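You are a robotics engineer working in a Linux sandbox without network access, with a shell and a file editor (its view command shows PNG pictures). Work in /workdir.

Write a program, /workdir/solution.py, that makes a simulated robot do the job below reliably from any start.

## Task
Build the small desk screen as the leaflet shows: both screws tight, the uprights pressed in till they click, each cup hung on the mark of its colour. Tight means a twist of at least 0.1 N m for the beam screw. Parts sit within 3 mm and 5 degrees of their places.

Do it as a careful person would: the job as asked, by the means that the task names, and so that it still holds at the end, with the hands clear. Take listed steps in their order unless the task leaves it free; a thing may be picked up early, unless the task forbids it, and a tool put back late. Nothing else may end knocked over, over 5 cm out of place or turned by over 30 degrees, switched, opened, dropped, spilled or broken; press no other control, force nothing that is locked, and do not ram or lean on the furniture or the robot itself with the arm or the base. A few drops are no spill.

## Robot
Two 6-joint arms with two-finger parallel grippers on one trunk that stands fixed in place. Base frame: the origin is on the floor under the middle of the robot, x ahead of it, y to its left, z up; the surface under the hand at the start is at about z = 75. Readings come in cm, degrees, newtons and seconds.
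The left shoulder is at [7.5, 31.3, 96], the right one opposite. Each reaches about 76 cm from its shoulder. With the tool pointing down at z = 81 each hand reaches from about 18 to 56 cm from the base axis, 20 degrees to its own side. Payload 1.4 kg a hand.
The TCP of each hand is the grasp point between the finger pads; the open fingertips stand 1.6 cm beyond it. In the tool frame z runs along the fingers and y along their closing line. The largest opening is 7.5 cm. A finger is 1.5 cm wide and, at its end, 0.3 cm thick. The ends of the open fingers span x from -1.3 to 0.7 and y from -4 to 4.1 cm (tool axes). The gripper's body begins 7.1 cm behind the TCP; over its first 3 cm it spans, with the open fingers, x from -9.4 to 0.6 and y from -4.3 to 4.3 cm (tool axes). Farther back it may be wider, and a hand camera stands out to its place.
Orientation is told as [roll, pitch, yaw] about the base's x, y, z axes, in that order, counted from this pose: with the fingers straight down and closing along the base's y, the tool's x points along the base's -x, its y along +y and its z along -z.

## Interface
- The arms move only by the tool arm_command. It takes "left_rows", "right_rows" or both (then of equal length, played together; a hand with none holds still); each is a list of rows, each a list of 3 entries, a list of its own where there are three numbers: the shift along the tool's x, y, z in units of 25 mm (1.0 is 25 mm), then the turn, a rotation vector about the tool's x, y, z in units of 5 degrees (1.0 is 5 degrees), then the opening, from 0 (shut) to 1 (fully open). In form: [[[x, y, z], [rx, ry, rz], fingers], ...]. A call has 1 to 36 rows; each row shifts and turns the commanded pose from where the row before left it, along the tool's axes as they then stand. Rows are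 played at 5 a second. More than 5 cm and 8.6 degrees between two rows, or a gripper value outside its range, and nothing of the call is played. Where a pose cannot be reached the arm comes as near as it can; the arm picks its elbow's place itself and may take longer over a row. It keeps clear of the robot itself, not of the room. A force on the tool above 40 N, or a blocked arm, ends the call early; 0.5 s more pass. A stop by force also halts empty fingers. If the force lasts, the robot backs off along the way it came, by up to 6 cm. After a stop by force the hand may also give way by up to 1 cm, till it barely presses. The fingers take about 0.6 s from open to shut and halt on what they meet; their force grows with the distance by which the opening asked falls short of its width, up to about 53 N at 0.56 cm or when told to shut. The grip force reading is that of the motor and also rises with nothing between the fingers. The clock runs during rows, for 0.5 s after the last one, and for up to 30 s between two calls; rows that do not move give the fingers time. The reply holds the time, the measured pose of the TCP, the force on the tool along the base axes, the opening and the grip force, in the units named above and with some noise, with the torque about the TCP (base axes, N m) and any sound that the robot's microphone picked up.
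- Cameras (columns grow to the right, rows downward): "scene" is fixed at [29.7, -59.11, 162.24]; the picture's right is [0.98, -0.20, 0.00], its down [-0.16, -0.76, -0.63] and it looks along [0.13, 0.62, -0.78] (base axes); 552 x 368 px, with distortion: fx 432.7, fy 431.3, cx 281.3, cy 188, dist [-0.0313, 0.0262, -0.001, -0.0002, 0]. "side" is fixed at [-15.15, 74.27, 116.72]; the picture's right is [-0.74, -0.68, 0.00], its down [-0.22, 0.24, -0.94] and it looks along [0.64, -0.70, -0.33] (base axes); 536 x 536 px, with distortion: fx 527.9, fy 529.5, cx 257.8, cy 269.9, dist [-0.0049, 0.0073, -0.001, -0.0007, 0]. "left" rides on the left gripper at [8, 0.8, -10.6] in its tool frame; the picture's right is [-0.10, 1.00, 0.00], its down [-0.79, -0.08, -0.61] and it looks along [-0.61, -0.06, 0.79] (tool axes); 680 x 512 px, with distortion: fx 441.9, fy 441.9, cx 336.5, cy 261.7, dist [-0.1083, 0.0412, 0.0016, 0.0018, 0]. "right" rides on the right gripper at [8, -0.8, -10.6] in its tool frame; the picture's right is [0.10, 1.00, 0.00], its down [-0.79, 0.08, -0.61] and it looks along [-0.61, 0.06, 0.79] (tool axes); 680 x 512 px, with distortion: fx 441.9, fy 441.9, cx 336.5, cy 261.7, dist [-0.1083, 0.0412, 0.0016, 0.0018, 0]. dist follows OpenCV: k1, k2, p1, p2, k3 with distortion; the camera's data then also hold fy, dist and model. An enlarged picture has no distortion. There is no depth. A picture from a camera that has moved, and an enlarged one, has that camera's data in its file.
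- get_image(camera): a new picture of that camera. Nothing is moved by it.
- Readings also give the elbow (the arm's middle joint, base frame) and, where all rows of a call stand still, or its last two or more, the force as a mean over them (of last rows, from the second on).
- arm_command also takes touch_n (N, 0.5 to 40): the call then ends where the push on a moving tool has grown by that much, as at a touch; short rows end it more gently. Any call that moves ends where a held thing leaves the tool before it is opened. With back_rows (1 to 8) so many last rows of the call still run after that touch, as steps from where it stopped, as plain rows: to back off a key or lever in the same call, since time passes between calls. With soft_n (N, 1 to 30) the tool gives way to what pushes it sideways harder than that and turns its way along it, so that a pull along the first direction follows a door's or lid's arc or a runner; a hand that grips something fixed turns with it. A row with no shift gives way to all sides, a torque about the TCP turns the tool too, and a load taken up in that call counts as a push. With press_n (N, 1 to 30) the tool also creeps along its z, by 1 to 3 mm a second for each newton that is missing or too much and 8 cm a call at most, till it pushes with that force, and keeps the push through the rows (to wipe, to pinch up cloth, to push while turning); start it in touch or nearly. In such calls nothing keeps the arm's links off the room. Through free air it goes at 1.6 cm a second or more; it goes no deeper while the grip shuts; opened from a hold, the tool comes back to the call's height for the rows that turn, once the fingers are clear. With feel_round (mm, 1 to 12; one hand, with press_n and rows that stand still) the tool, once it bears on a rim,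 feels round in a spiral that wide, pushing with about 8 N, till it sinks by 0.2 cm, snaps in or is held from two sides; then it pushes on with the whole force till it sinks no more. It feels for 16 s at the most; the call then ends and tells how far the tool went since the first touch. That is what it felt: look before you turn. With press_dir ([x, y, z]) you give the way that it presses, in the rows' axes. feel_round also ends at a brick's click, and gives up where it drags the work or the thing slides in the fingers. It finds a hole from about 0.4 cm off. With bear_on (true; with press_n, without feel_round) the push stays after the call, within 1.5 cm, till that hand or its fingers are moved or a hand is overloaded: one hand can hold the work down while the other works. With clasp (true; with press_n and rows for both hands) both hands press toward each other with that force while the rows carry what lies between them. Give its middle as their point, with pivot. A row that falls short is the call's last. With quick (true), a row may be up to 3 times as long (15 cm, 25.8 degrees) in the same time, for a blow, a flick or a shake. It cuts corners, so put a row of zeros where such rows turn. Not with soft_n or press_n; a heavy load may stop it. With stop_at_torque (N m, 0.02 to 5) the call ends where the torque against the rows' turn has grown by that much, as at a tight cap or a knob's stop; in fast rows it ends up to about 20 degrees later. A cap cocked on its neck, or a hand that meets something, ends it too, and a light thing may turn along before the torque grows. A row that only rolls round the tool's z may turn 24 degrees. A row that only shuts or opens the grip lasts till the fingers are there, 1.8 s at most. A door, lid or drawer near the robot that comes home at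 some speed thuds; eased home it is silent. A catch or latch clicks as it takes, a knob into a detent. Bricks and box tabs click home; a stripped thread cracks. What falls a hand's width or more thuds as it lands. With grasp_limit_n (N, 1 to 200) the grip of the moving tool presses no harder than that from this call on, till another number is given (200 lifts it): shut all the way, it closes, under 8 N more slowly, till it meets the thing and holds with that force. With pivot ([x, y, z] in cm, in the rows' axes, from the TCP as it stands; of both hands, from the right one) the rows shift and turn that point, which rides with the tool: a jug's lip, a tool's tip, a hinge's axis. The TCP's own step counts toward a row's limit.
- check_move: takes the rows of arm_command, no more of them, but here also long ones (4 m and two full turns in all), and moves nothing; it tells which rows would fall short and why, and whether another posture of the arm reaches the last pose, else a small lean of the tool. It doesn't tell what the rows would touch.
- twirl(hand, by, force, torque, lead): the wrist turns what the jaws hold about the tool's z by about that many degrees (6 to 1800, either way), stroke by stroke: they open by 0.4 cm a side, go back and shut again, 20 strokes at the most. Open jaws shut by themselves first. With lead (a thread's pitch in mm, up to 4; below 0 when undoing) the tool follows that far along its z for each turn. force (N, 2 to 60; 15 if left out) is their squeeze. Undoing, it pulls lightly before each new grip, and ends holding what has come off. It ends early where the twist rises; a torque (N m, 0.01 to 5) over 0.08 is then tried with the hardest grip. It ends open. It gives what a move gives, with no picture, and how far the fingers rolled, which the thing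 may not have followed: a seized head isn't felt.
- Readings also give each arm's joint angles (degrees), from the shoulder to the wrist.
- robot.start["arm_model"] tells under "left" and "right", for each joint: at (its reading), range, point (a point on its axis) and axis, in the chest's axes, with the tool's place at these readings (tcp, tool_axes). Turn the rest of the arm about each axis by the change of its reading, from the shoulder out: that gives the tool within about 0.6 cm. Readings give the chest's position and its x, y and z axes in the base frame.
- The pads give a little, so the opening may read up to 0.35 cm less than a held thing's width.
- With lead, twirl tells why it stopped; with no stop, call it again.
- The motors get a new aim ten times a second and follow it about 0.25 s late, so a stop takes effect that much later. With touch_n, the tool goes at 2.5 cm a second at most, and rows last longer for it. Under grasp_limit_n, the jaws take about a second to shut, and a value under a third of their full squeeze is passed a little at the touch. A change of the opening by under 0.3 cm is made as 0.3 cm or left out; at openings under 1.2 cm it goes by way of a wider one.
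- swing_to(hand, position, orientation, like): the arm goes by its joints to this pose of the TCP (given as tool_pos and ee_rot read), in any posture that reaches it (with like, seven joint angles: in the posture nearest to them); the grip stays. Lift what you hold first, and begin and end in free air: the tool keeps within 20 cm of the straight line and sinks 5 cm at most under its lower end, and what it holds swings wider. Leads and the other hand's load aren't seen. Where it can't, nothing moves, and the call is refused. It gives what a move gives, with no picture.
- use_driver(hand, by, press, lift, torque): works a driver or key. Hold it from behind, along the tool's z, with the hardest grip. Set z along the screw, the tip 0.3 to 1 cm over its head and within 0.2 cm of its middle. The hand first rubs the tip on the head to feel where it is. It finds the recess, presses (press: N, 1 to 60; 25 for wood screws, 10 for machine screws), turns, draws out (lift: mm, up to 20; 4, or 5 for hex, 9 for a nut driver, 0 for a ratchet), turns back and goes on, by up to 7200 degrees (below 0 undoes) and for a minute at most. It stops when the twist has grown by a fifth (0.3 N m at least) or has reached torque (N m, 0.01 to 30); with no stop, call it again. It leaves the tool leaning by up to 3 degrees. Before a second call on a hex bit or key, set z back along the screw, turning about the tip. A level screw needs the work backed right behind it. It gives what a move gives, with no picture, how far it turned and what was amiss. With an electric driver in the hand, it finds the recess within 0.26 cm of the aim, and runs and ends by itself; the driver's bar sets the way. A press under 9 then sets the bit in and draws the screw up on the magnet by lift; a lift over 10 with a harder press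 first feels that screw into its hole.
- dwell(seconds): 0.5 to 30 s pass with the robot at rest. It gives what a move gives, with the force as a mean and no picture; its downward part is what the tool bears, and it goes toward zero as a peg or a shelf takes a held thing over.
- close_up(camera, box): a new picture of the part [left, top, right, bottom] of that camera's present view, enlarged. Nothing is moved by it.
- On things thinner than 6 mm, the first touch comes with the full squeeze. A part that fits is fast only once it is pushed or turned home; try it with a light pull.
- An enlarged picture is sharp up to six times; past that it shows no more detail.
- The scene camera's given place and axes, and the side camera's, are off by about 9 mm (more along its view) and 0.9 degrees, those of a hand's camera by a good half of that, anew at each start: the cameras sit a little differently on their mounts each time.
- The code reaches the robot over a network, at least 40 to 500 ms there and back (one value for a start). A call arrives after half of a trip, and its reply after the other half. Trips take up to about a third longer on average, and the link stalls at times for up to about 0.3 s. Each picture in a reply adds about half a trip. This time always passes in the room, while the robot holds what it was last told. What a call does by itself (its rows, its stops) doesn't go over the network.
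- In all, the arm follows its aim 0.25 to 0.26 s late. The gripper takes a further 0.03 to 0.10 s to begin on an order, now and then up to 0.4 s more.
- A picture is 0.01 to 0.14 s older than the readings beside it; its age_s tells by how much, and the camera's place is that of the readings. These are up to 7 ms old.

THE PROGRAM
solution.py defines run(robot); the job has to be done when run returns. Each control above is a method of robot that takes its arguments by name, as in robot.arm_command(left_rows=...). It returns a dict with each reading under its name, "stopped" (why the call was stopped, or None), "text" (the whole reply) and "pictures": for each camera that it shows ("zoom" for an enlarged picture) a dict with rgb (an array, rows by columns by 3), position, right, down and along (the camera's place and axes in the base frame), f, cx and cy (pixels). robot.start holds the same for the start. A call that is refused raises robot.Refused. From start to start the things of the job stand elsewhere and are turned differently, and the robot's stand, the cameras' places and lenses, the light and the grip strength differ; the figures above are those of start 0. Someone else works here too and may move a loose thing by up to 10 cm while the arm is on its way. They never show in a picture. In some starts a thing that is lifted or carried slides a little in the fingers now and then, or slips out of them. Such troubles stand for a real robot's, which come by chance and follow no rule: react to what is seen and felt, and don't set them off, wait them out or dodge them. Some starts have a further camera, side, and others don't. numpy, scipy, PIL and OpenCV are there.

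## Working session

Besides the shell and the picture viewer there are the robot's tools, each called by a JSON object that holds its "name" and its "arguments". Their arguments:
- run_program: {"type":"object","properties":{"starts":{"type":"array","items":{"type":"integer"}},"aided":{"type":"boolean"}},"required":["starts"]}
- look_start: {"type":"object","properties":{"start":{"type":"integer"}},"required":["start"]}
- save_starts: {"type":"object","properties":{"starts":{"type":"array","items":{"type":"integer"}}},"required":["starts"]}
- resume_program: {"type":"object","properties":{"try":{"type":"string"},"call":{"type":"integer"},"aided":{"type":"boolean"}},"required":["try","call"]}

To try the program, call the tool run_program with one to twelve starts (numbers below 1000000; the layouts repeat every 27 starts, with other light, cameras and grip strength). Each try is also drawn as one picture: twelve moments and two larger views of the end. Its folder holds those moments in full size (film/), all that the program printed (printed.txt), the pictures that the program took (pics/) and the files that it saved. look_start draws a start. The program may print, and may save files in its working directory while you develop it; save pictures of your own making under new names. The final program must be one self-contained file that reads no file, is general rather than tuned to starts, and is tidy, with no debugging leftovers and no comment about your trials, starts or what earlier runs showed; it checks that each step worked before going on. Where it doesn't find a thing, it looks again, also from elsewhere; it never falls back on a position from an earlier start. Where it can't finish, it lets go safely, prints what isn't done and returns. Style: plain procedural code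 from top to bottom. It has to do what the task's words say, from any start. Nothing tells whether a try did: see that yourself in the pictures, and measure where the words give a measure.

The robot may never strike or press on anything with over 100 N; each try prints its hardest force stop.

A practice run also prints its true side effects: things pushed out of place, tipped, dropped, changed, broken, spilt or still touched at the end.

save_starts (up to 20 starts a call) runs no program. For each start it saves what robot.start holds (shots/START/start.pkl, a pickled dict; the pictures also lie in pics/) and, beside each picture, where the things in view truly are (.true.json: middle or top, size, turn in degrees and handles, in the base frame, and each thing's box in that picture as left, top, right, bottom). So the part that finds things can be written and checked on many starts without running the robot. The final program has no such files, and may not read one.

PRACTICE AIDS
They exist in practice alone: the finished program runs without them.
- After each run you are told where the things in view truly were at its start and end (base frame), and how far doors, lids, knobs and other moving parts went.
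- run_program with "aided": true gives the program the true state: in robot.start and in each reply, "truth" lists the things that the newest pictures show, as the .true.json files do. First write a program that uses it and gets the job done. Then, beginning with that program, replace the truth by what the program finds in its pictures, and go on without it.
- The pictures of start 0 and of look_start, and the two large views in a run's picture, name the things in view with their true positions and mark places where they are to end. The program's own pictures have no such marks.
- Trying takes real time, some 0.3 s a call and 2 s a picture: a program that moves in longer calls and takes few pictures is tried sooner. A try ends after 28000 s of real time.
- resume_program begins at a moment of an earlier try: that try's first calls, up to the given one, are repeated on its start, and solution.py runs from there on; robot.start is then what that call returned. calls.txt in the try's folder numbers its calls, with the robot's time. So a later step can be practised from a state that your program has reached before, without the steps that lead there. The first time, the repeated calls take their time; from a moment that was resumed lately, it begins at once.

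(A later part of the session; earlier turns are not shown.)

{"name": "run_program", "arguments": {"starts": [13,14,15,16,17,18,19,4,7,11,29,32], "aided": true}}

```text
start 13: the program ran to its end; ended at 544 s after 258 calls; force stops 0; side effects: none; picture: runs/037_start13/film.png
truly, at the start (base frame, cm): screen foot middle [61.5, 7.0, 77.4], turned -90.0 degrees; round spacer middle [74.1, 32.4, 76.5], turned 169.0 degrees; round spacer middle [64.5, 40.9, 76.5], turned 165.0 degrees; short beam middle [40.5, -15.9, 76.2], turned -88.0 degrees; felt slat middle [31.2, 27.5, 77.8], turned -78.0 degrees; felt slat middle [34.9, 28.2, 77.8], turned -78.0 degrees; felt slat middle [27.5, 26.7, 77.8], turned -78.0 degrees; top rail middle [32.3, -11.0, 75.7], turned -84.0 degrees; pen cup middle [49.0, -11.3, 79.4], turned -91.0 degrees; clip cup middle [50.2, -21.1, 77.7], turned -98.0 degrees; note cup middle [49.9, -30.6, 78.4], turned -83.0 degrees; beam screw middle [49.0, 35.4, 77.2], turned 176.0 degrees; grooved upright middle [52.6, 44.7, 84.5], turned -94.0 degrees; beam screw middle [48.7, 31.4, 77.2], turned 176.0 degrees; grooved upright middle [52.2, 38.7, 84.5], turned -94.0 degrees; slat rest middle [31.2, 27.5, 76.0], turned -78.0 degrees
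truly, at the end (base frame, cm): screen foot middle [55.5, 8.3, 77.4], turned -107.0 degrees; round spacer middle [74.1, 32.4, 76.5], turned 169.0 degrees; round spacer middle [64.5, 40.9, 76.5], turned 165.0 degrees; short beam middle [45.5, 2.7, 76.2], turned -100.0 degrees; felt slat middle [31.2, 27.5, 77.8], turned -78.0 degrees; felt slat middle [34.9, 28.2, 77.8], turned -78.0 degrees; felt slat middle [27.5, 26.7, 77.8], turned -78.0 degrees; top rail middle [38.5, -39.6, 75.7], turned 148.0 degrees; pen cup middle [36.1, -21.5, 79.4], turned 164.0 degrees; clip cup middle [50.2, -21.1, 77.7], turned -98.0 degrees; note cup middle [49.9, -30.6, 78.4], turned -83.0 degrees; beam screw middle [49.0, 35.4, 77.2], turned 176.0 degrees; grooved upright middle [52.6, 44.7, 84.5], turned -94.0 degrees; beam screw middle [48.7, 31.4, 77.2], turned 176.0 degrees; grooved upright middle [52.2, 38.7, 84.5], turned -94.0 degrees; slat rest middle [31.2, 27.5, 76.0], turned -78.0 degrees
Not done: spacer 1, spacer 2, beam, screw 1, screw 2, upright 1, upright 2, brown slat, beige slat, teal slat, rail, pen, clip, note

start 14: the program ran to its end; ended at 3322 s after 1677 calls; force stops 0; side effects: none; picture: runs/037_start14/film.png
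truly, at the start (base frame, cm): screen foot middle [61.9, 8.7, 77.4], turned -91.0 degrees; round spacer middle [73.2, 26.6, 76.5], turned 160.0 degrees; round spacer middle [61.0, 40.1, 76.5], turned -153.0 degrees; short beam middle [41.8, -16.1, 76.2], turned -87.0 degrees; felt slat middle [32.5, 28.3, 77.8], turned -85.0 degrees; felt slat middle [36.3, 28.7, 77.8], turned -85.0 degrees; felt slat middle [28.7, 28.0, 77.8], turned -85.0 degrees; top rail middle [29.5, -11.3, 75.7], turned -89.0 degrees; pen cup middle [52.7, -13.7, 79.4], turned -87.0 degrees; clip cup middle [53.9, -22.1, 77.7], turned -106.0 degrees; note cup middle [57.1, -37.0, 78.4], turned -114.0 degrees; beam screw middle [49.5, 31.1, 77.2], turned -179.0 degrees; grooved upright middle [52.4, 40.7, 84.5], turned -89.0 degrees; beam screw middle [49.6, 27.1, 77.2], turned -179.0 degrees; grooved upright middle [52.5, 34.7, 84.5], turned -89.0 degrees; slat rest middle [32.5, 28.3, 76.0], turned -85.0 degrees
truly, at the end (base frame, cm): screen foot middle [38.7, 1.4, 77.4], turned -140.0 degrees; round spacer middle [46.3, 7.8, 77.3], turned 29.0 degrees; round spacer middle [31.1, -5.2, 77.3], turned 113.0 degrees; short beam middle [38.6, 1.4, 80.0], turned -140.0 degrees; felt slat middle [38.7, 1.4, 84.1], turned 41.0 degrees; felt slat middle [38.5, 1.3, 88.5], turned -140.0 degrees; felt slat middle [38.5, 1.3, 92.9], turned 40.0 degrees; top rail middle [38.6, 1.5, 96.1], turned -139.0 degrees; pen cup middle [45.4, 9.6, 92.7], turned -139.0 degrees; clip cup middle [37.4, 2.8, 94.5], turned -139.0 degrees; note cup middle [29.7, -4.1, 93.7], turned -140.0 degrees; beam screw middle [31.1, -5.1, 80.4], turned 59.0 degrees; grooved upright middle [25.5, -9.8, 87.9], turned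 41.0 degrees; beam screw middle [46.3, 7.8, 80.4], turned 65.0 degrees; grooved upright middle [51.7, 12.5, 87.9], turned -139.0 degrees; slat rest middle [32.3, 28.3, 76.0], turned -85.0 degrees
The desk screen is built.

start 15: the program ran to its end; ended at 2616 s after 1688 calls; force stops 0; side effects: none; picture: runs/037_start15/film.png
truly, at the start (base frame, cm): screen foot middle [61.5, 7.0, 77.4], turned -90.0 degrees; round spacer middle [74.0, 30.7, 76.5], turned 153.0 degrees; round spacer middle [63.8, 44.2, 76.5], turned -175.0 degrees; short beam middle [42.8, -14.5, 76.2], turned -86.0 degrees; felt slat middle [35.0, 32.4, 77.8], turned -88.0 degrees; felt slat middle [38.8, 32.5, 77.8], turned -88.0 degrees; felt slat middle [31.2, 32.2, 77.8], turned -88.0 degrees; top rail middle [29.2, -11.6, 75.7], turned -100.0 degrees; pen cup middle [51.1, -12.7, 79.4], turned -88.0 degrees; clip cup middle [53.6, -20.7, 77.7], turned -78.0 degrees; note cup middle [53.0, -31.2, 78.4], turned -93.0 degrees; beam screw middle [48.8, 24.3, 77.2], turned -179.0 degrees; grooved upright middle [51.6, 33.9, 84.5], turned -89.0 degrees; beam screw middle [48.8, 20.3, 77.2], turned -179.0 degrees; grooved upright middle [51.7, 27.9, 84.5], turned -89.0 degrees; slat rest middle [35.0, 32.4, 76.0], turned -88.0 degrees
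truly, at the end (base frame, cm): screen foot middle [39.7, 2.1, 77.4], turned -139.0 degrees; round spacer middle [47.2, 8.6, 77.3], turned 141.0 degrees; round spacer middle [32.1, -4.4, 77.3], turned 25.0 degrees; short beam middle [39.6, 2.1, 80.0], turned 41.0 degrees; felt slat middle [39.6, 2.1, 84.1], turned -139.0 degrees; felt slat middle [39.6, 2.0, 88.5], turned -139.0 degrees; felt slat middle [39.6, 2.0, 92.9], turned -139.0 degrees; top rail middle [39.7, 2.1, 96.1], turned -140.0 degrees; pen cup middle [46.6, 10.4, 92.7], turned -139.0 degrees; clip cup middle [38.6, 3.5, 94.5], turned -139.0 degrees; note cup middle [30.6, -3.5, 93.7], turned -140.0 degrees; beam screw middle [32.1, -4.4, 80.4], turned 75.0 degrees; grooved upright middle [26.5, -9.1, 87.9], turned 40.0 degrees; beam screw middle [47.2, 8.6, 80.4], turned 75.0 degrees; grooved upright middle [52.7, 13.3, 88.0], turned -139.0 degrees; slat rest middle [35.0, 32.4, 76.0], turned -88.0 degrees
The desk screen is built.

start 16: the program ran to its end; ended at 2970 s after 1637 calls; force stops 0; side effects: none; picture: runs/037_start16/film.png
truly, at the start (base frame, cm): screen foot middle [61.9, 6.3, 77.4], turned -90.0 degrees; round spacer middle [71.0, 28.8, 76.5], turned -161.0 degrees; round spacer middle [68.4, 44.8, 76.5], turned -141.0 degrees; short beam middle [42.8, -21.6, 76.2], turned -92.0 degrees; felt slat middle [34.8, 28.6, 77.8], turned -96.0 degrees; felt slat middle [38.6, 28.2, 77.8], turned -96.0 degrees; felt slat middle [31.0, 28.9, 77.8], turned -96.0 degrees; top rail middle [31.2, -14.3, 75.7], turned -101.0 degrees; pen cup middle [51.5, -13.1, 79.4], turned -92.0 degrees; clip cup middle [51.0, -24.4, 77.7], turned -105.0 degrees;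 note cup middle [51.4, -34.6, 78.4], turned -108.0 degrees; beam screw middle [49.5, 21.7, 77.2], turned 179.0 degrees; grooved upright middle [52.6, 31.2, 84.5], turned -91.0 degrees; beam screw middle [49.5, 17.7, 77.2], turned 179.0 degrees; grooved upright middle [52.6, 25.2, 84.5], turned -91.0 degrees; slat rest middle [34.8, 28.6, 76.0], turned -96.0 degrees
truly, at the end (base frame, cm): screen foot middle [38.3, 0.6, 77.4], turned -142.0 degrees; round spacer middle [46.3, 6.7, 77.3], turned 75.0 degrees; round spacer middle [30.4, -5.5, 77.3], turned 143.0 degrees; short beam middle [38.2, 0.6, 80.0], turned 38.0 degrees; felt slat middle [38.3, 0.7, 84.1], turned 38.0 degrees; felt slat middle [38.3, 0.6, 88.5], turned -142.0 degrees; felt slat middle [38.2, 0.6, 92.9], turned 38.0 degrees; top rail middle [38.3, 0.7, 96.1], turned -142.0 degrees; pen cup middle [45.5, 8.5, 92.7], turned -142.0 degrees; clip cup middle [37.2, 2.1, 94.5], turned -142.0 degrees; note cup middle [29.0, -4.5, 93.7], turned -142.0 degrees; beam screw middle [30.4, -5.5, 80.4], turned 48.0 degrees; grooved upright middle [24.6, -9.8, 87.9], turned 38.0 degrees; beam screw middle [46.2, 6.7, 80.4], turned 63.0 degrees; grooved upright middle [51.8, 11.1, 88.0], turned -142.0 degrees; slat rest middle [34.8, 28.6, 76.0], turned -95.0 degrees
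The desk screen is built.

start 17: the program ran to its end; ended at 3084 s after 1760 calls; force stops 0; side effects: none; picture: runs/037_start17/film.png
truly, at the start (base frame, cm): screen foot middle [61.4, 5.8, 77.4], turned -90.0 degrees; round spacer middle [64.2, 30.8, 76.5], turned 153.0 degrees; round spacer middle [68.7, 42.3, 76.5], turned -156.0 degrees; short beam middle [41.3, -18.4, 76.2], turned -89.0 degrees; felt slat middle [30.6, 27.1, 77.8], turned -109.0 degrees; felt slat middle [34.2, 25.9, 77.8], turned -109.0 degrees; felt slat middle [27.0, 28.4, 77.8], turned -109.0 degrees; top rail middle [28.8, -13.9, 75.7], turned -73.0 degrees; pen cup middle [50.7, -4.4, 79.4], turned -117.0 degrees; clip cup middle [49.2, -14.7, 77.7], turned -108.0 degrees; note cup middle [54.2, -32.9, 78.4], turned -82.0 degrees; beam screw middle [49.6, 31.3, 77.2], turned 177.0 degrees; grooved upright middle [53.2, 40.6, 84.5], turned -93.0 degrees; beam screw middle [49.4, 27.3, 77.2], turned 177.0 degrees; grooved upright middle [52.8, 34.6, 84.5], turned -93.0 degrees; slat rest middle [30.6, 27.1, 76.0], turned -109.0 degrees
truly, at the end (base frame, cm): screen foot middle [39.9, 1.5, 77.4], turned -138.0 degrees; round spacer middle [47.4, 8.0, 77.3], turned 169.0 degrees; round spacer middle [32.4, -5.1, 77.3], turned 23.0 degrees; short beam middle [39.8, 1.5, 80.0], turned -138.0 degrees; felt slat middle [39.9, 1.5, 84.1], turned -139.0 degrees; felt slat middle [39.8, 1.4, 88.5], turned 42.0 degrees; felt slat middle [39.8, 1.4, 92.9], turned 42.0 degrees; top rail middle [39.8, 1.6, 96.1], turned -138.0 degrees; pen cup middle [46.5, 9.8, 92.7], turned -138.0 degrees; clip cup middle [38.7, 2.9, 94.5], turned -138.0 degrees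; note cup middle [31.0, -4.2, 93.7], turned -138.0 degrees; grooved upright middle [26.9, -9.9, 87.9], turned 42.0 degrees; grooved upright middle [52.7, 12.9, 87.9], turned -138.0 degrees; slat rest middle [30.7, 27.1, 76.0], turned -109.0 degrees; fittings block middle [51.3, 34.5, 76.1], turned -93.0 degrees
The desk screen is built.

start 18: the program ran to its end; ended at 2936 s after 1772 calls; force stops 0; side effects: none; picture: runs/037_start18/film.png
truly, at the start (base frame, cm): screen foot middle [61.5, 7.0, 77.4], turned -90.0 degrees; round spacer middle [64.9, 29.8, 76.5], turned 156.0 degrees; round spacer middle [63.0, 44.7, 76.5], turned 178.0 degrees; short beam middle [41.6, -19.8, 76.2], turned -91.0 degrees; felt slat middle [33.9, 28.1, 77.8], turned -79.0 degrees; felt slat middle [37.7, 28.8, 77.8], turned -79.0 degrees; felt slat middle [30.2, 27.3, 77.8], turned -79.0 degrees; top rail middle [33.1, -17.2, 75.7], turned -99.0 degrees; pen cup middle [49.1, -12.6, 79.4], turned -91.0 degrees; clip cup middle [51.2, -25.1, 77.7], turned -108.0 degrees; note cup middle [50.5, -35.2, 78.4], turned -103.0 degrees; beam screw middle [49.8, 34.3, 77.2], turned -177.0 degrees; grooved upright middle [52.3, 44.0, 84.5], turned -87.0 degrees; beam screw middle [50.1, 30.3, 77.2], turned -177.0 degrees; grooved upright middle [52.6, 38.0, 84.5], turned -87.0 degrees; slat rest middle [33.9, 28.1, 76.0], turned -79.0 degrees
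truly, at the end (base frame, cm): screen foot middle [38.7, 1.2, 77.4], turned -139.0 degrees; round spacer middle [46.3, 7.7, 77.3], turned 107.0 degrees; round spacer middle [31.1, -5.3, 77.3], turned 28.0 degrees; short beam middle [38.6, 1.2, 80.0], turned 41.0 degrees; felt slat middle [38.7, 1.3, 84.1], turned 41.0 degrees; felt slat middle [38.6, 1.2, 88.5], turned 41.0 degrees; felt slat middle [38.7, 1.2, 92.9], turned -139.0 degrees; top rail middle [38.8, 1.2, 96.1], turned -139.0 degrees; pen cup middle [45.5, 9.5, 92.7], turned -139.0 degrees; clip cup middle [37.5, 2.6, 94.5], turned -139.0 degrees; note cup middle [29.7, -4.4, 93.7], turned -139.0 degrees; beam screw middle [31.1, -5.3, 80.4], turned 79.0 degrees; grooved upright middle [25.6, -10.0, 87.9], turned 41.0 degrees; beam screw middle [46.3, 7.7, 80.4], turned 65.0 degrees; grooved upright middle [51.6, 12.5, 87.9], turned -140.0 degrees; slat rest middle [33.9, 28.1, 76.0], turned -79.0 degrees
The desk screen is built.

start 19: the program ran to its end; ended at 2476 s after 1573 calls; force stops 0; side effects: none; picture: runs/037_start19/film.png
truly, at the start (base frame, cm): screen foot middle [61.9, 6.3, 77.4], turned -89.0 degrees; round spacer middle [65.4, 29.1, 76.5], turned 168.0 degrees; round spacer middle [72.6, 40.0, 76.5], turned 164.0 degrees; short beam middle [43.4, -9.4, 76.2], turned -89.0 degrees; felt slat middle [32.5, 26.2, 77.8], turned -89.0 degrees; felt slat middle [36.3, 26.3, 77.8], turned -89.0 degrees; felt slat middle [28.7, 26.1, 77.8], turned -89.0 degrees; top rail middle [32.8, -13.0, 75.7], turned -105.0 degrees; pen cup middle [50.7, -10.7, 79.4], turned -89.0 degrees; clip cup middle [51.5, -21.4, 77.7], turned -105.0 degrees; note cup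 middle [53.5, -30.9, 78.4], turned -108.0 degrees; beam screw middle [50.4, 31.2, 77.2], turned -172.0 degrees; grooved upright middle [52.1, 41.0, 84.5], turned -82.0 degrees; beam screw middle [51.0, 27.2, 77.2], turned -172.0 degrees; grooved upright middle [52.9, 35.1, 84.5], turned -82.0 degrees; slat rest middle [32.5, 26.2, 76.0], turned -89.0 degrees
truly, at the end (base frame, cm): screen foot middle [40.2, 2.3, 77.4], turned -138.0 degrees; round spacer middle [47.7, 8.9, 77.3], turned 42.0 degrees; round spacer middle [32.8, -4.4, 77.3], turned 92.0 degrees; short beam middle [40.2, 2.3, 80.0], turned 41.0 degrees; felt slat middle [40.3, 2.4, 84.1], turned -139.0 degrees; felt slat middle [40.2, 2.3, 88.5], turned 41.0 degrees; felt slat middle [40.2, 2.3, 92.9], turned -139.0 degrees; top rail middle [40.2, 2.4, 96.1], turned -139.0 degrees; pen cup middle [32.5, -44.6, 79.4], turned -137.0 degrees; clip cup middle [51.5, -21.4, 77.7], turned -105.0 degrees; note cup middle [53.5, -30.9, 78.4], turned -108.0 degrees; beam screw middle [32.7, -4.4, 80.4], turned 58.0 degrees; grooved upright middle [27.3, -9.0, 87.9], turned 42.0 degrees; beam screw middle [47.7, 8.9, 80.4], turned 65.0 degrees; grooved upright middle [53.1, 13.7, 88.0], turned 42.0 degrees; slat rest middle [32.5, 26.2, 76.0], turned -88.0 degrees
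Not done: pen, clip, note

start 4: the program ran to its end; ended at 3440 s after 1833 calls; force stops 0; side effects: none; picture: runs/037_start4/film.png
truly, at the start (base frame, cm): screen foot middle [61.5, 7.0, 77.4], turned -90.0 degrees; round spacer middle [71.1, 33.2, 76.5], turned -178.0 degrees; round spacer middle [60.2, 36.7, 76.5], turned 161.0 degrees; short beam middle [41.7, -14.0, 76.2], turned -93.0 degrees; felt slat middle [34.3, 28.8, 77.8], turned -85.0 degrees; felt slat middle [38.1, 29.1, 77.8], turned -85.0 degrees; felt slat middle [30.5, 28.5, 77.8], turned -85.0 degrees; top rail middle [27.7, -11.8, 75.7], turned -90.0 degrees; pen cup middle [50.4, -11.6, 79.4], turned -80.0 degrees; clip cup middle [50.3, -20.8, 77.7], turned -109.0 degrees; note cup middle [50.4, -35.5, 78.4], turned -93.0 degrees; beam screw middle [48.5, 30.3, 77.2], turned 176.0 degrees; grooved upright middle [52.1, 39.5, 84.5], turned -94.0 degrees; beam screw middle [48.2, 26.3, 77.2], turned 176.0 degrees; grooved upright middle [51.7, 33.6, 84.5], turned -94.0 degrees; slat rest middle [34.3, 28.8, 76.0], turned -85.0 degrees
truly, at the end (base frame, cm): screen foot middle [40.0, 4.6, 77.4], turned -138.0 degrees; round spacer middle [47.4, 11.2, 77.3], turned 62.0 degrees; round spacer middle [32.5, -2.1, 77.3], turned 9.0 degrees; short beam middle [40.0, 4.6, 80.0], turned -138.0 degrees; felt slat middle [40.0, 4.6, 84.1], turned -138.0 degrees; felt slat middle [40.0, 4.5, 88.5], turned -138.0 degrees; felt slat middle [40.0, 4.5, 92.9], turned -138.0 degrees; top rail middle [40.0, 4.5, 96.1], turned -138.0 degrees; pen cup middle [46.7, 12.9, 92.7], turned -138.0 degrees; clip cup middle [38.8, 5.9, 94.5], turned -138.0 degrees;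 note cup middle [31.1, -1.3, 93.7], turned -139.0 degrees; grooved upright middle [27.2, -6.9, 87.9], turned 42.0 degrees; grooved upright middle [52.8, 16.1, 88.0], turned -138.0 degrees; slat rest middle [34.2, 28.8, 76.0], turned -85.0 degrees; fittings block middle [50.0, 33.6, 76.1], turned -95.0 degrees; cross screwdriver middle [62.2, -28.1, 76.5], turned -99.0 degrees
The desk screen is built.

start 7: the program ran to its end; ended at 3255 s after 1902 calls; force stops 0; side effects: screen rail on the floor; picture: runs/037_start7/film.png
truly, at the start (base frame, cm): screen foot middle [61.5, 7.0, 77.4], turned -90.0 degrees; round spacer middle [73.5, 24.2, 76.5], turned 179.0 degrees; round spacer middle [72.2, 41.3, 76.5], turned -168.0 degrees; short beam middle [43.4, -13.0, 76.2], turned -88.0 degrees; felt slat middle [37.9, 30.7, 77.8], turned -92.0 degrees; felt slat middle [41.7, 30.5, 77.8], turned -92.0 degrees; felt slat middle [34.1, 30.8, 77.8], turned -92.0 degrees; top rail middle [28.7, -10.3, 75.7], turned -109.0 degrees; pen cup middle [51.3, -13.9, 79.4], turned -88.0 degrees; clip cup middle [51.2, -20.9, 77.7], turned -92.0 degrees; note cup middle [52.8, -32.0, 78.4], turned -116.0 degrees; beam screw middle [48.8, 31.4, 77.2], turned -175.0 degrees; grooved upright middle [51.0, 41.2, 84.5], turned -85.0 degrees; beam screw middle [49.2, 27.4, 77.2], turned -175.0 degrees; grooved upright middle [51.5, 35.2, 84.5], turned -85.0 degrees; slat rest middle [37.9, 30.7, 76.0], turned -92.0 degrees
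truly, at the end (base frame, cm): screen foot middle [40.8, 1.4, 77.4], turned -136.0 degrees; round spacer middle [48.0, 8.3, 77.3], turned -131.0 degrees; round spacer middle [33.6, -5.5, 77.3], turned 53.0 degrees; short beam middle [40.8, 1.4, 80.0], turned 43.0 degrees; felt slat middle [40.8, 1.4, 84.1], turned -137.0 degrees; felt slat middle [40.8, 1.4, 88.5], turned 43.0 degrees; felt slat middle [40.8, 1.5, 92.9], turned 43.0 degrees; top rail middle [6.2, 26.6, 4.3], turned 126.0 degrees; pen cup middle [47.2, 10.4, 90.9], turned -137.0 degrees; clip cup middle [39.4, 3.0, 92.5], turned -137.0 degrees; note cup middle [52.8, -32.0, 78.4], turned -116.0 degrees; beam screw middle [33.5, -5.5, 80.4], turned 172.0 degrees; grooved upright middle [28.3, -10.4, 88.0], turned 43.0 degrees; beam screw middle [48.0, 8.3, 80.4], turned 67.0 degrees; grooved upright middle [53.3, 13.3, 87.9], turned -137.0 degrees; slat rest middle [37.8, 30.7, 76.0], turned -92.0 degrees
Not done: clip, note

start 11: the program ran to its end; ended at 1191 s after 782 calls; force stops 0; side effects: screen screw0 is still touched; picture: runs/037_start11/film.png
truly, at the start (base frame, cm): screen foot middle [61.5, 7.0, 77.4], turned -90.0 degrees; round spacer middle [64.5, 29.2, 76.5], turned -155.0 degrees; round spacer middle [70.2, 38.6, 76.5], turned 154.0 degrees; short beam middle [42.8, -12.4, 76.2], turned -88.0 degrees; felt slat middle [34.8, 26.5, 77.8], turned -98.0 degrees; felt slat middle [38.5, 26.0, 77.8], turned -98.0 degrees; felt slat middle [31.0, 27.0, 77.8], turned -98.0 degrees; top rail middle [27.8, -12.6, 75.7], turned -93.0 degrees; pen cup middle [51.5, -11.2, 79.4], turned -85.0 degrees; clip cup middle [51.1, -21.3, 77.7], turned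 -76.0 degrees; note cup middle [52.6, -30.2, 78.4], turned -98.0 degrees; beam screw middle [48.5, 31.4, 77.2], turned 176.0 degrees; grooved upright middle [52.3, 40.7, 84.5], turned -94.0 degrees; grooved upright middle [51.8, 34.7, 84.5], turned -94.0 degrees; slat rest middle [34.8, 26.5, 76.0], turned -98.0 degrees; fittings block middle [50.3, 34.5, 76.1], turned -94.0 degrees
truly, at the end (base frame, cm): screen foot middle [40.0, 1.2, 77.4], turned -136.0 degrees; round spacer middle [47.1, 8.1, 77.3], turned 66.0 degrees; round spacer middle [32.8, -5.8, 77.3], turned 12.0 degrees; short beam middle [39.6, 1.7, 80.5], turned -139.0 degrees; felt slat middle [34.8, 26.5, 77.8], turned -98.0 degrees; felt slat middle [38.5, 26.0, 77.8], turned -98.0 degrees; felt slat middle [31.0, 27.0, 77.8], turned -98.0 degrees; top rail middle [45.3, -47.3, 75.7], turned 175.0 degrees; pen cup middle [38.8, -23.3, 79.4], turned -89.0 degrees; clip cup middle [51.1, -21.3, 77.7], turned -76.0 degrees; note cup middle [52.6, -30.2, 78.4], turned -98.0 degrees; beam screw middle [28.3, 46.1, 95.3], turned -65.0 degrees; grooved upright middle [52.3, 40.7, 84.5], turned -94.0 degrees; grooved upright middle [51.8, 34.7, 84.5], turned -94.0 degrees; slat rest middle [34.8, 26.5, 76.0], turned -98.0 degrees; fittings block middle [50.3, 34.5, 76.1], turned -94.0 degrees
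Not done: screw 2, upright 1, upright 2, brown slat, beige slat, teal slat, rail, pen, clip, note

start 29: the program ran to its end; ended at 2855 s after 1619 calls; force stops 0; side effects: none; picture: runs/037_start29/film.png
truly, at the start (base frame, cm): screen foot middle [61.5, 7.0, 77.4], turned -90.0 degrees; round spacer middle [72.6, 29.4, 76.5], turned -151.0 degrees; round spacer middle [59.9, 32.9, 76.5], turned 162.0 degrees; short beam middle [40.9, -20.2, 76.2], turned -86.0 degrees; felt slat middle [34.2, 32.0, 77.8], turned -83.0 degrees; felt slat middle [38.0, 32.5, 77.8], turned -83.0 degrees; felt slat middle [30.4, 31.6, 77.8], turned -83.0 degrees; top rail middle [32.9, -6.9, 75.7], turned -94.0 degrees; pen cup middle [50.9, -9.2, 79.4], turned -81.0 degrees; clip cup middle [51.2, -18.2, 77.7], turned -94.0 degrees; note cup middle [51.1, -32.6, 78.4], turned -89.0 degrees; beam screw middle [49.5, 30.5, 77.2], turned 180.0 degrees; grooved upright middle [52.5, 40.0, 84.5], turned -90.0 degrees; beam screw middle [49.5, 26.5, 77.2], turned 180.0 degrees; grooved upright middle [52.5, 34.0, 84.5], turned -90.0 degrees; slat rest middle [34.2, 32.0, 76.0], turned -83.0 degrees
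truly, at the end (base frame, cm): screen foot middle [37.7, 3.9, 77.4], turned -141.0 degrees; round spacer middle [30.0, -2.4, 77.3], turned 66.0 degrees; round spacer middle [45.4, 10.2, 77.3], turned 169.0 degrees; short beam middle [37.6, 3.9, 80.0], turned -141.0 degrees; felt slat middle [37.5, 3.9, 84.1], turned -141.0 degrees; felt slat middle [37.5, 3.8, 88.5], turned -141.0 degrees; felt slat middle [37.5, 3.8, 92.9], turned 39.0 degrees; top rail middle [37.7, 4.0, 96.1], turned -140.0 degrees; pen cup middle [44.6, 12.0, 92.7], turned -141.0 degrees; clip cup middle [36.6, 5.5, 94.5], turned -140.0 degrees; note cup middle [28.5, -1.5, 93.7], turned -141.0 degrees; beam screw middle [29.9, -2.5, 80.4], turned 100.0 degrees; grooved upright middle [24.3, -7.0, 88.0], turned 40.0 degrees; beam screw middle [45.4, 10.2, 80.4], turned 66.0 degrees; grooved upright middle [50.9, 14.8, 87.9], turned -140.0 degrees; slat rest middle [34.1, 32.0, 76.0], turned -83.0 degrees
The desk screen is built.

start 32: the program ran to its end; ended at 3615 s after 2235 calls; force stops 0; side effects: none; picture: runs/037_start32/film.png
truly, at the start (base frame, cm): screen foot middle [61.5, 7.0, 77.4], turned -90.0 degrees; round spacer middle [71.9, 22.7, 76.5], turned 170.0 degrees; round spacer middle [68.2, 43.5, 76.5], turned 163.0 degrees; short beam middle [42.7, -10.3, 76.2], turned -89.0 degrees; felt slat middle [36.4, 29.4, 77.8], turned -86.0 degrees; felt slat middle [40.1, 29.7, 77.8], turned -86.0 degrees; felt slat middle [32.6, 29.1, 77.8], turned -86.0 degrees; top rail middle [34.7, -13.5, 75.7], turned -93.0 degrees; pen cup middle [50.5, -0.1, 79.4], turned -121.0 degrees; clip cup middle [50.9, -22.3, 77.7], turned -99.0 degrees; note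 cup middle [49.6, -34.7, 78.4], turned -98.0 degrees; beam screw middle [48.4, 26.4, 77.2], turned 178.0 degrees; grooved upright middle [51.8, 35.7, 84.5], turned -92.0 degrees; beam screw middle [48.2, 22.4, 77.2], turned 178.0 degrees; grooved upright middle [51.5, 29.7, 84.5], turned -92.0 degrees; slat rest middle [36.4, 29.4, 76.0], turned -86.0 degrees
truly, at the end (base frame, cm): screen foot middle [37.4, 1.9, 77.4], turned -143.0 degrees; round spacer middle [45.4, 7.9, 77.3], turned 159.0 degrees; round spacer middle [29.3, -4.1, 77.3], turned -10.0 degrees; short beam middle [37.4, 2.0, 80.0], turned -143.0 degrees; felt slat middle [37.5, 2.0, 84.1], turned -143.0 degrees; felt slat middle [37.4, 1.9, 88.5], turned -143.0 degrees; felt slat middle [37.5, 2.0, 92.9], turned 37.0 degrees; top rail middle [37.5, 2.0, 96.1], turned -143.0 degrees; pen cup middle [44.9, 9.8, 92.7], turned -143.0 degrees; clip cup middle [36.4, 3.5, 94.5], turned -143.0 degrees; note cup middle [28.1, -3.0, 93.7], turned -143.0 degrees; beam screw middle [29.4, -4.1, 80.4], turned 100.0 degrees; grooved upright middle [23.6, -8.3, 88.0], turned 37.0 degrees; beam screw middle [45.4, 7.9, 80.4], turned 65.0 degrees; grooved upright middle [51.2, 12.3, 87.9], turned -143.0 degrees; slat rest middle [36.3, 29.4, 76.0], turned -86.0 degrees
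The desk screen is built.
```

```bash
cd /workdir/dev; W=170 ./tv 037_start13 "track\|viewpoint\|   fingers\|likely\|discover\|margin" | awk '/CHECKPOINT survey/{p=1} p' | sed 's/({.name.*//' | head -90
```

```text
CHECKPOINT survey call 37 t 80.90 cpu 17.47
  haul plan [39.95 0.63 -153.46] 0.67 5.60
  grasp right foot appeal 5.77 8.00 7.77 at [10.11 -0.20 2.83] lean 40.00 1.20
  stopover rail [38.82 -39.58 75.00] 148.40 appeal 6.67 8.00 6.67 cost 2.20 157
  grasp left rail appeal -1465.17 -706.75 -714.25 at [2.00 0.00 2.05] lean 25.00 2.20
  grasp right rail appeal 8.00 8.00 8.00 at [0.00 0.00 1.90] lean 0.00 2.20
  travel left [35.00 0.00 105.00 65.00 0.00 0.00] corners 2
  travel right [41.77 27.28 111.17 41.33 0.85 49.49] corners 2
  is there rail 1.00
  is there rail 1.00
   settle right [-0.04 0.03 0.02 -0.20 0.18 0.06] 2
  gripped rail 2.13 2.20 [0.04 -0.02 -0.02 0.19 -0.18 -0.08]
  in hand rail [-0.00 -0.05 -0.01 -0.26 -0.31 -0.12] 2.13
  travel right [-18.80 34.72 102.04 43.24 -0.15 -17.24] corners 4
  is there rail 0.99
CHECKPOINT parked_rail call 62 t 140.90 cpu 20.35
  stopover beam [42.47 55.61 75.00] -177.35 appeal 2.67 2.67 8.00 cost 2.38 44
  grasp left beam appeal 2.67 8.00 8.00 at [2.00 0.00 2.11] lean 35.00 4.00
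  grasp right beam appeal -4497.51 8.00 -2229.25 at [2.00 0.00 2.14] lean 30.00 4.00
  travel right [-35.00 0.00 105.00 65.00 0.00 0.00] corners 2
  travel left [-48.51 65.10 41.92 46.96 -24.48 -31.21] corners 3
  is there beam 1.00
  is there beam 0.99
   settle left [0.16 -0.01 0.04 0.59 0.28 -0.42] 3
  gripped beam 3.98 4.00 [-0.17 0.01 -0.04 -0.59 -0.28 0.44]
  in hand beam [-0.16 -0.04 -0.10 -0.84 0.12 -0.05] 3.98
  travel left [37.65 36.91 101.57 13.93 -20.50 -28.66] corners None
  travel left [37.65 36.91 101.57 13.93 -20.50 -28.66] corners 5
REPLY 79 arm_command stopped in row 23 (left hand): the held thing left the tool; the commanded pose is now the measured one
STOPPED left stopped in row 23 (left hand): the held thing left the tool; the commanded pose is now the measured one
DROPPED beam 0.00 [57.90 5.36 106.66] 
CHECKPOINT dropped_beam call 80 t 203.40 cpu 46.98
FIND AGAIN beam [58.11 5.27 107.00]
  travel left [23.13 27.05 89.46 67.85 -71.45 94.24] corners 2
  travel left [19.20 1.32 115.15 71.11 -65.96 101.87] corners 2
  travel left [27.44 26.19 88.19 59.97 -67.72 99.21] corners 2
FOUND beam True [53.22 0.39 75.00] 0.00 ((foot [0.37 0.15 -0.00] 0.26 0) (rail [0.47 0.10 -0.01] 0.23 0) (clip [0.52 0.14 -0.00] 0.09 0) (note [0.55 0.16 0.01] 0.01 0) (s
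CHECKPOINT parked_beam call 93 t 227.30 cpu 50.03
  stopover pen [36.58 -21.25 75.00] 164.69 appeal 6.00 7.00 6.00 cost 0.55 2500
  grasp left pen appeal 6.00 8.00 8.00 at [0.00 -1.34 7.20] lean 40.00 4.60
  grasp right pen appeal 7.00 8.00 8.00 at [0.00 -3.21 8.20] lean 0.00 0.28
  travel left [35.00 0.00 105.00 65.00 0.00 0.00] corners 2
  travel right [29.42 46.09 64.55 69.53 0.93 56.56] corners 2
  is there pen 0.90
  is there pen 0.89
   settle right [0.01 0.04 0.21 0.31 0.08 -0.06] 11
  gripped pen 0.25 0.28 [-0.02 -0.07 -0.24 -0.27 -0.10 0.07]
  in hand pen [-0.02 -0.09 -0.22 -0.01 -0.31 0.05] 0.25
  travel right [16.03 25.42 100.31 54.42 0.70 -35.87] corners 3
  is there pen 0.92
CHECKPOINT parked_pen call 124 t 285.50 cpu 52.85
  stopover beam [43.06 55.96 75.00] 4.76 appeal 6.00 6.00 8.00 cost 1.88 48
  grasp left beam appeal 6.00 8.00 8.00 at [0.00 0.00 2.14] lean 30.00 4.00
  grasp right beam appeal -4467.89 -4.79 -2214.45 at [2.00 0.00 2.14] lean 30.00 4.00
  travel right [-35.00 0.00 105.00 65.00 0.00 0.00] corners 2
  travel left [-27.15 63.79 47.34 51.29 -25.37 -43.74] corners 3
  is there beam 0.65
  is there beam 0.00
  travel left [-4.21 25.38 111.33 41.22 -48.04 64.13] corners 3
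  is there beam 0.00
  travel left [20.47 20.91 137.06 49.88 -75.68 82.62] corners 2
  is there beam 0.00
FIND AGAIN beam [53.41 0.40 75.01]
  travel left [12.00 10.36 127.20 27.14 -68.97 105.34] corners 2
  travel left [15.49 19.91 122.49 44.42 -68.90 100.92] corners 2
  travel left [6.67 33.84 89.03 61.19 -65.53 100.37] corners 2
  travel right [-6.77 33.50 96.56 75.91 60.25 -70.60] corners 2
FOUND beam True [52.42 0.34 77.00] 90.00 ((foot [0.46 0.13 -0.00] 0.24 0) (rail [0.56 0.06 -0.00] 0.23 0) (clip [0.60 0.10 0.00] 0.19 0) (note [0.64 0.14 0.01] -0.03 0) (
CHECKPOINT parked_beam call 152 t 345.10 cpu 60.52
  stopover beam [42.87 55.16 75.00] 178.56 appeal -99.00 -99.00 8.00 cost 1.85 63
CHECKPOINT parked_beam call 152 t 345.10 cpu 60.90
  haul plan [40.22 -0.93 -149.99] 42.92 -0.50
  grasp right foot appeal 6.00 8.00 8.00 at [9.96 -0.23 2.83] lean 40.00 1.20
  travel left [35.00 0.00 105.00 65.00 0.00 0.00] corners 2
  travel right [31.93 60.61 52.34 34.80 -24.45 -38.98] corners 3
  is there foot 0.80
  is there foot 0.86
   settle right [-0.07 -0.02 -0.08 0.03 0.35 0.17] 3
  gripped foot 1.18 1.20 [0.08 -0.09 0.09 0.30 -0.41 -0.23]
  haul [61.44 7.36] -95.30 force 11.28 slip [0.18 -0.02 -0.03 3.60 -2.75 4.15] 1.18
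  haul [60.77 7.56] -100.24 force 12.77 slip [0.05 0.03 -0.11 2.98 -2.20 3.39] 1.18
  haul [59.68 7.64] -107.94 force 13.79 slip [0.06 0.03 -0.13 2.47 -2.66 2.60] 1.18
  haul [58.41 7.71] -116.48 force 14.00 slip [0.06 0.01 -0.05 0.50 -1.66 0.45] 1.18
  haul [59.73 5.52] -110.99 force 13.90 slip [3.62 0.77 -2.88 5.65 -0.77 6.33] 1.18
  haul [58.50 7.48] -125.56 force 11.65 slip [-0.01 0.06 -0.00 -2.94 -0.10 -6.32] 1.23
  is there foot 0.00
  travel left [30.78 27.93 93.07 56.32 -60.88 108.75] corners 2
  is there foot 0.00
  travel left [28.42 30.86 93.76 77.15 -62.47 98.31] corners 2
  is there foot 0.00
```

```bash
cd /workdir/dev; W=170 ./tv 037_start19 "track\|   fingers\|likely\|discover\|margin" | awk '/===== pen/{p=1} p' | sed 's/({.name.*//' | head -50; grep "stopover pen" ../runs/037_start19/trace.txt
```

```text
===== pen
  grasp left pen appeal -751.56 -357.53 -186.06 at [0.00 -1.34 8.20] lean 50.00 4.60
  grasp right pen appeal 4.50 8.00 8.00 at [0.00 -3.21 8.20] lean 50.00 0.28
  travel left [35.00 0.00 105.00 65.00 0.00 0.00] corners 2
  travel right [-47.98 -1.47 120.48 61.62 50.27 93.11] corners 2
  is there pen 0.00
  viewpoint right [31.19 -43.42 81.28] 30 [27.70 -30.21 98.66] 1.42 1.00
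  travel right [22.00 38.48 119.69 67.76 -43.76 33.77] corners 2
  is there pen 0.90
PUT pen False ((pen [-0.77 -0.40 -0.01] -0.53 0))
  grasp left pen appeal -769.98 -366.74 -185.67 at [0.00 -1.34 8.20] lean 50.00 4.60
  grasp right pen appeal 4.50 8.00 8.00 at [0.00 -3.21 8.20] lean 50.00 0.28
  travel right [-47.86 -1.06 120.05 61.90 50.37 92.98] corners 2
  is there pen 0.00
  viewpoint right [31.26 -44.35 81.01] 30 [35.80 -31.13 99.85] 1.30 1.00
  travel right [17.87 34.77 115.43 43.76 -59.12 65.54] corners 3
  is there pen 0.87
PUT pen False ((pen [-0.86 -0.38 -0.01] -0.31 0))
  grasp left pen appeal -770.76 -367.13 -185.66 at [0.00 -1.34 8.20] lean 50.00 4.60
  grasp right pen appeal 4.50 8.00 8.00 at [0.00 -3.21 8.20] lean 50.00 0.28
  travel right [-48.01 -0.99 120.05 62.35 50.42 93.48] corners 3
  is there pen 0.00
  viewpoint right [30.98 -43.70 81.52] 30 [26.73 -35.56 100.31] 1.35 1.00
  travel right [13.19 20.98 123.85 56.27 -33.16 46.72] corners 2
  is there pen 0.84
PUT pen False ((pen [-0.88 -0.38 -0.03] -0.30 0))
  grasp left pen appeal -770.22 -366.86 -185.65 at [0.00 -1.34 8.20] lean 50.00 4.60
  grasp right pen appeal 4.50 8.00 8.00 at [0.00 -3.21 8.20] lean 50.00 0.28
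  travel right [-47.95 -0.96 120.08 62.29 50.36 93.55] corners 2
  is there pen 0.00
  viewpoint right [31.00 -43.97 79.85] 30 [24.40 -34.45 97.04] 1.52 1.00
  travel right [11.19 24.87 124.09 50.02 -32.59 31.24] corners 2
  is there pen 0.95
PUT pen False ((pen [-0.84 -0.40 -0.03] -0.39 0))
  grasp left pen appeal -777.43 -370.47 -185.63 at [0.00 -1.34 8.20] lean 50.00 4.60
  grasp right pen appeal 4.50 8.00 8.00 at [0.00 -3.21 8.20] lean 50.00 0.28
  travel right [-48.05 -0.82 119.92 62.34 50.39 93.42] corners 2
  is there pen 0.00
  viewpoint right [31.01 -43.66 78.68] 30 [20.17 -32.75 98.99] 1.31 1.00
  travel right [24.15 16.20 139.20 48.71 -41.03 34.26] corners 2
  is there pen 0.96
PUT pen False ((pen [-0.83 -0.35 -0.06] -0.30 0))
  grasp left pen appeal -775.00 -369.25 -185.55 at [0.00 -1.34 8.20] lean 50.00 4.60
  grasp right pen appeal 4.50 8.00 8.00 at [0.00 -3.21 8.20] lean 50.00 0.28
  travel right [-47.82 -0.74 119.95 62.27 50.42 93.37] corners 2
  is there pen 0.00
  viewpoint right [31.48 -44.10 79.63] 30 [31.48 -32.72 97.25] 1.30 1.00
  travel right [12.88 38.41 117.16 38.42 -67.46 46.13] corners 3
  is there pen 0.92
PUT pen False ((pen [-0.89 -0.36 -0.03] -0.45 0))
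  stopover pen [32.09 -45.01 75.00] -137.24 appeal 5.00 7.50 5.00 cost 1.29 2500
```

```bash
cd /workdir/dev; awk '/===== pen/{p=1} p' ../runs/037_start19/trace.txt | grep "follow\|SHOW\|is there" | head -16 | cut -c1-140; ./mg 037_start19 3 500 $(awk '/===== pen/{p=1} p' ../runs/037_start19/trace.txt | grep SHOW | head -3 | awk '{print $2}')
```

```text
   follow right note 101 0.81 2.28 [-0.07 -0.13 -0.10 -0.19 0.03 0.03] 
   follow right clip 87 0.36 0.47 [0.03 -0.04 0.00 0.01 0.00 -0.05] REJECT
   follow right foot 645 0.88 6.89 [-0.02 0.05 -0.12 0.08 -0.07 0.21] 
  SHOW 1529 right 1 t 2369.60
  is there pen 0.00
   follow right pen 220 0.90 2.03 [0.04 0.09 0.02 -0.22 0.07 -0.08] 
  SHOW 1533 right 1 t 2380.30
  is there pen 0.90
   follow right note 102 0.79 1.09 [-0.05 -0.09 -0.07 -0.13 0.01 0.03] 
   follow right clip 87 0.47 0.31 [0.01 -0.04 -0.01 -0.02 -0.00 -0.01] REJECT
   follow right foot 645 0.86 3.37 [0.02 0.02 -0.10 0.09 -0.07 0.15] 
  SHOW 1536 right 1 t 2389.10
  is there pen 0.00
   follow right note 53 0.86 0.43 [0.07 0.00 -0.01 -0.02 -0.02 -0.06] 
   follow right pen 217 0.87 0.99 [0.04 -0.06 0.02 -0.01 -0.01 0.23] 
  SHOW 1540 right 1 t 2399.30
```

View /tmp/g.png

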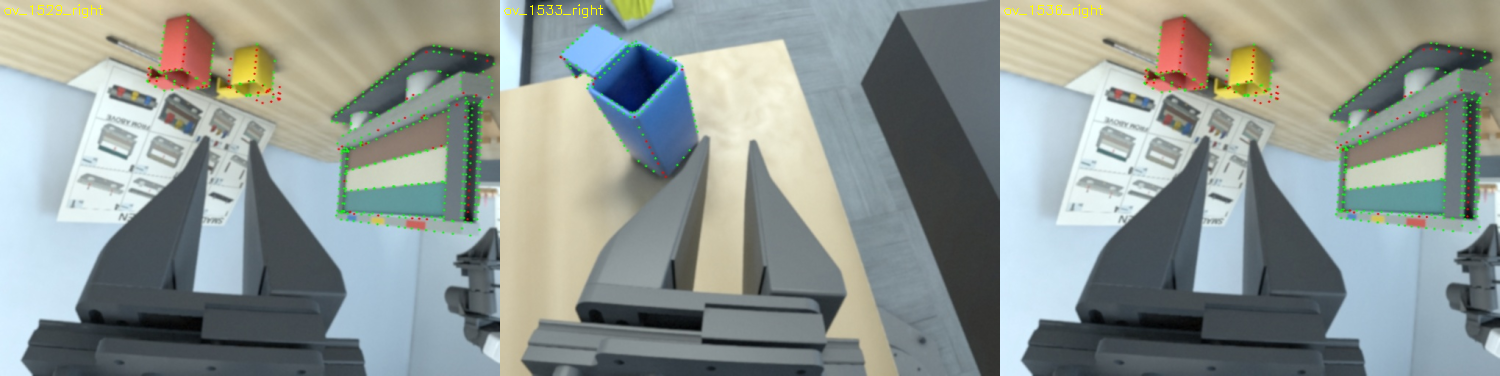

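```bash
cd /workdir/dev; W=175 ./tv 037_start7 "track\|   fingers\|likely\|discover\|margin\|viewpoint" | awk '/===== rail/{p=1} p' | sed 's/({.name.*//' | head -70
```

```text
===== rail
  grasp left rail appeal -1149.38 -555.19 -117.74 at [6.00 0.00 2.04] lean 30.00 2.20
  grasp right rail appeal 6.67 8.00 8.00 at [0.00 0.00 2.05] lean 20.00 2.20
  travel left [35.00 0.00 105.00 65.00 0.00 0.00] corners 2
  travel right [-15.32 17.77 124.00 11.68 -7.12 -12.28] corners 2
  is there rail 0.92
  is there rail 0.90
   settle right [-0.23 0.03 0.01 -0.03 -0.40 0.07] 2
  gripped rail 2.12 2.20 [0.26 -0.03 -0.03 0.04 0.48 -0.08]
  in hand rail [-0.30 -0.03 0.06 0.19 0.55 0.25] 2.12
  travel right [44.96 35.10 50.99 67.49 -1.26 -0.78] corners 4
  travel left [11.90 2.10 133.35 12.00 -81.64 112.75] corners 2
  watch right rail (0.94 0.78 0.00 0.80) [0.02 0.11 3.49 -0.44 0.46 0.00]
  watch left rail (0.87 0.93 0.88 0.92) [-0.08 0.13 3.47 -0.38 0.42 -0.01]
   settle right [0.06 -0.09 -0.20 -0.10 0.04 0.10] 15
  watch right rail (0.97 0.00 0.00 0.77) [-0.08 0.25 1.75 0.16 0.61 -0.29]
  watch left rail (0.87 0.93 0.94 0.89) [-0.09 0.30 1.81 0.03 0.58 -0.25]
   settle right [0.04 0.02 0.05 -0.06 0.15 -0.03] 5
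  watch right rail (0.96 0.00 0.00 0.78) [-0.00 0.01 1.43 0.02 0.35 -0.09]
  watch left rail (0.89 0.95 0.89 0.91) [-0.03 0.04 1.46 -0.11 0.45 -0.21]
   dip 0.20 [-0.05 0.01 1.44 -0.21 0.48 -0.27] [1.59 1.30]
   dip 0.60 [-0.06 -0.04 1.03 -0.29 -0.08 -0.21] [1.00 1.05]
   dip 1.00 [-0.06 -0.08 0.99 -0.38 -0.15 -0.17] [0.94 1.03]
   dip 1.50 [-0.08 -0.08 0.32 -0.36 -1.03 -0.16] [0.01 0.63]
  watch right rail (0.95 0.00 0.00 0.84) [-0.06 -0.04 0.29 -0.37 -0.73 -0.23]
  watch left rail (0.97 0.96 0.91 0.92) [-0.08 -0.01 0.26 -0.38 -0.75 -0.23]
ENTER rail 0 1.10 [-0.08 0.06 0.04 -0.08 -0.08 0.49] [-0.08 -0.01 0.26 -0.38 -0.75 -0.23]
CHECKPOINT entered_rail call 1529 t 2554.20 cpu 197.09
LOWER [-0.05 -0.05 -0.04 -0.36 0.01 -0.11]
  watch right rail (0.95 0.00 0.00 0.85) [-0.07 -0.00 0.01 -0.31 0.05 -0.17]
  watch left rail (0.88 0.96 0.86 0.93) [-0.09 -0.00 -0.03 -0.22 0.03 -0.21]
  travel left [35.00 0.00 105.00 65.00 0.00 0.00] corners 2
  travel right [-35.00 0.00 105.00 65.00 0.00 0.00] corners 2
  travel left [25.70 1.50 124.32 61.93 -81.66 78.09] corners 2
  watch left rail (0.86 0.96 0.87 0.87) [-0.09 0.03 -0.02 0.39 -0.10 -0.24]
CHECK rail [-0.09 0.03 -0.02 0.39 -0.10 -0.24] [-0.09 0.10 -0.05 -0.09 -0.05 0.01]
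PUT rail True ((rail [-1.18 0.17 0.03] 0.35 0))
CHECKPOINT done_rail call 1547 t 2591.20 cpu 199.81
===== pen
  grasp left pen appeal -291.45 -127.48 8.00 at [0.00 -1.34 7.20] lean 50.00 4.60
  grasp right pen appeal 5.00 8.00 8.00 at [0.00 -3.21 8.20] lean 40.00 0.28
  travel left [35.00 0.00 105.00 65.00 0.00 0.00] corners 2
  travel right [3.10 9.27 121.40 42.87 38.42 91.39] corners 3
  is there pen 0.84
  is there pen 0.82
   settle right [0.10 0.06 -0.06 -0.05 -1.02 0.43] 5
  gripped pen 0.25 0.28 [-0.13 -0.05 0.08 -0.00 1.02 -0.49]
  in hand pen [0.05 -0.03 -0.05 0.04 0.88 -0.18] 0.25
  travel right [53.17 44.41 45.54 43.99 -7.03 -6.81] corners 5
  travel left [7.33 52.62 74.33 82.17 -76.14 76.47] corners 2
  watch right pen (0.88 0.88 0.94) [-0.10 -1.86 2.66 0.25 0.67 0.35]
  watch left pen (0.93 0.87 0.88) [-0.10 -1.87 2.66 0.18 0.87 0.37]
   settle right [-0.09 0.10 0.88 0.09 -0.53 -0.39] 15
  SLIPPED right pen 0.43 0.39 0.88 [-0.18 -0.02 -0.68 -0.15 1.37 0.25]
  watch right pen (0.85 0.92 0.88) [-0.06 0.01 0.10 -0.16 1.69 0.54]
  watch left pen (0.86 0.78 0.83) [-0.03 0.10 0.04 -0.14 1.86 0.45]
   settle right [0.30 0.07 0.12 -0.38 0.05 0.11] 15
  watch right pen (0.88 0.89 0.94) [-0.19 0.06 1.45 0.26 -0.30 -0.40]
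  watch left pen (0.89 0.86 0.89) [-0.17 0.06 1.46 0.27 -0.20 -0.52]
   settle right [1.81 0.40 -2.60 0.77 -4.27 0.17] 6
  watch right pen (0.00 0.00 0.96) [-2.14 -0.45 4.60 -0.76 4.24 -0.16]
  watch left pen (0.88 0.81 0.00) [-2.14 -0.45 4.60 -0.75 4.24 -0.15]
   settle right [1.52 0.13 -2.60 0.49 -3.63 0.24] 14
  watch right pen (0.00 0.00 0.95) [-1.79 -0.15 4.54 -0.40 3.62 -0.23]
  SLIPPED left pen 0.63 25.49 0.77 [1.39 0.06 -0.58 0.20 -0.34 -0.09]
  watch left pen (0.90 0.88 0.77) [-0.47 -0.10 3.89 -0.19 3.28 -0.29]
PUT pen False ((pen [-1.03 0.29 0.01] 0.16 3))
OUT OF REACH right [52.90 59.77 13.43 62.65 -7.01 -7.02] -9.19
OUT OF REACH right [52.90 59.77 13.43 62.65 -7.01 -7.02] -9.19
OUT OF REACH right [52.90 59.77 13.43 62.65 -7.01 -7.02] -9.19
```

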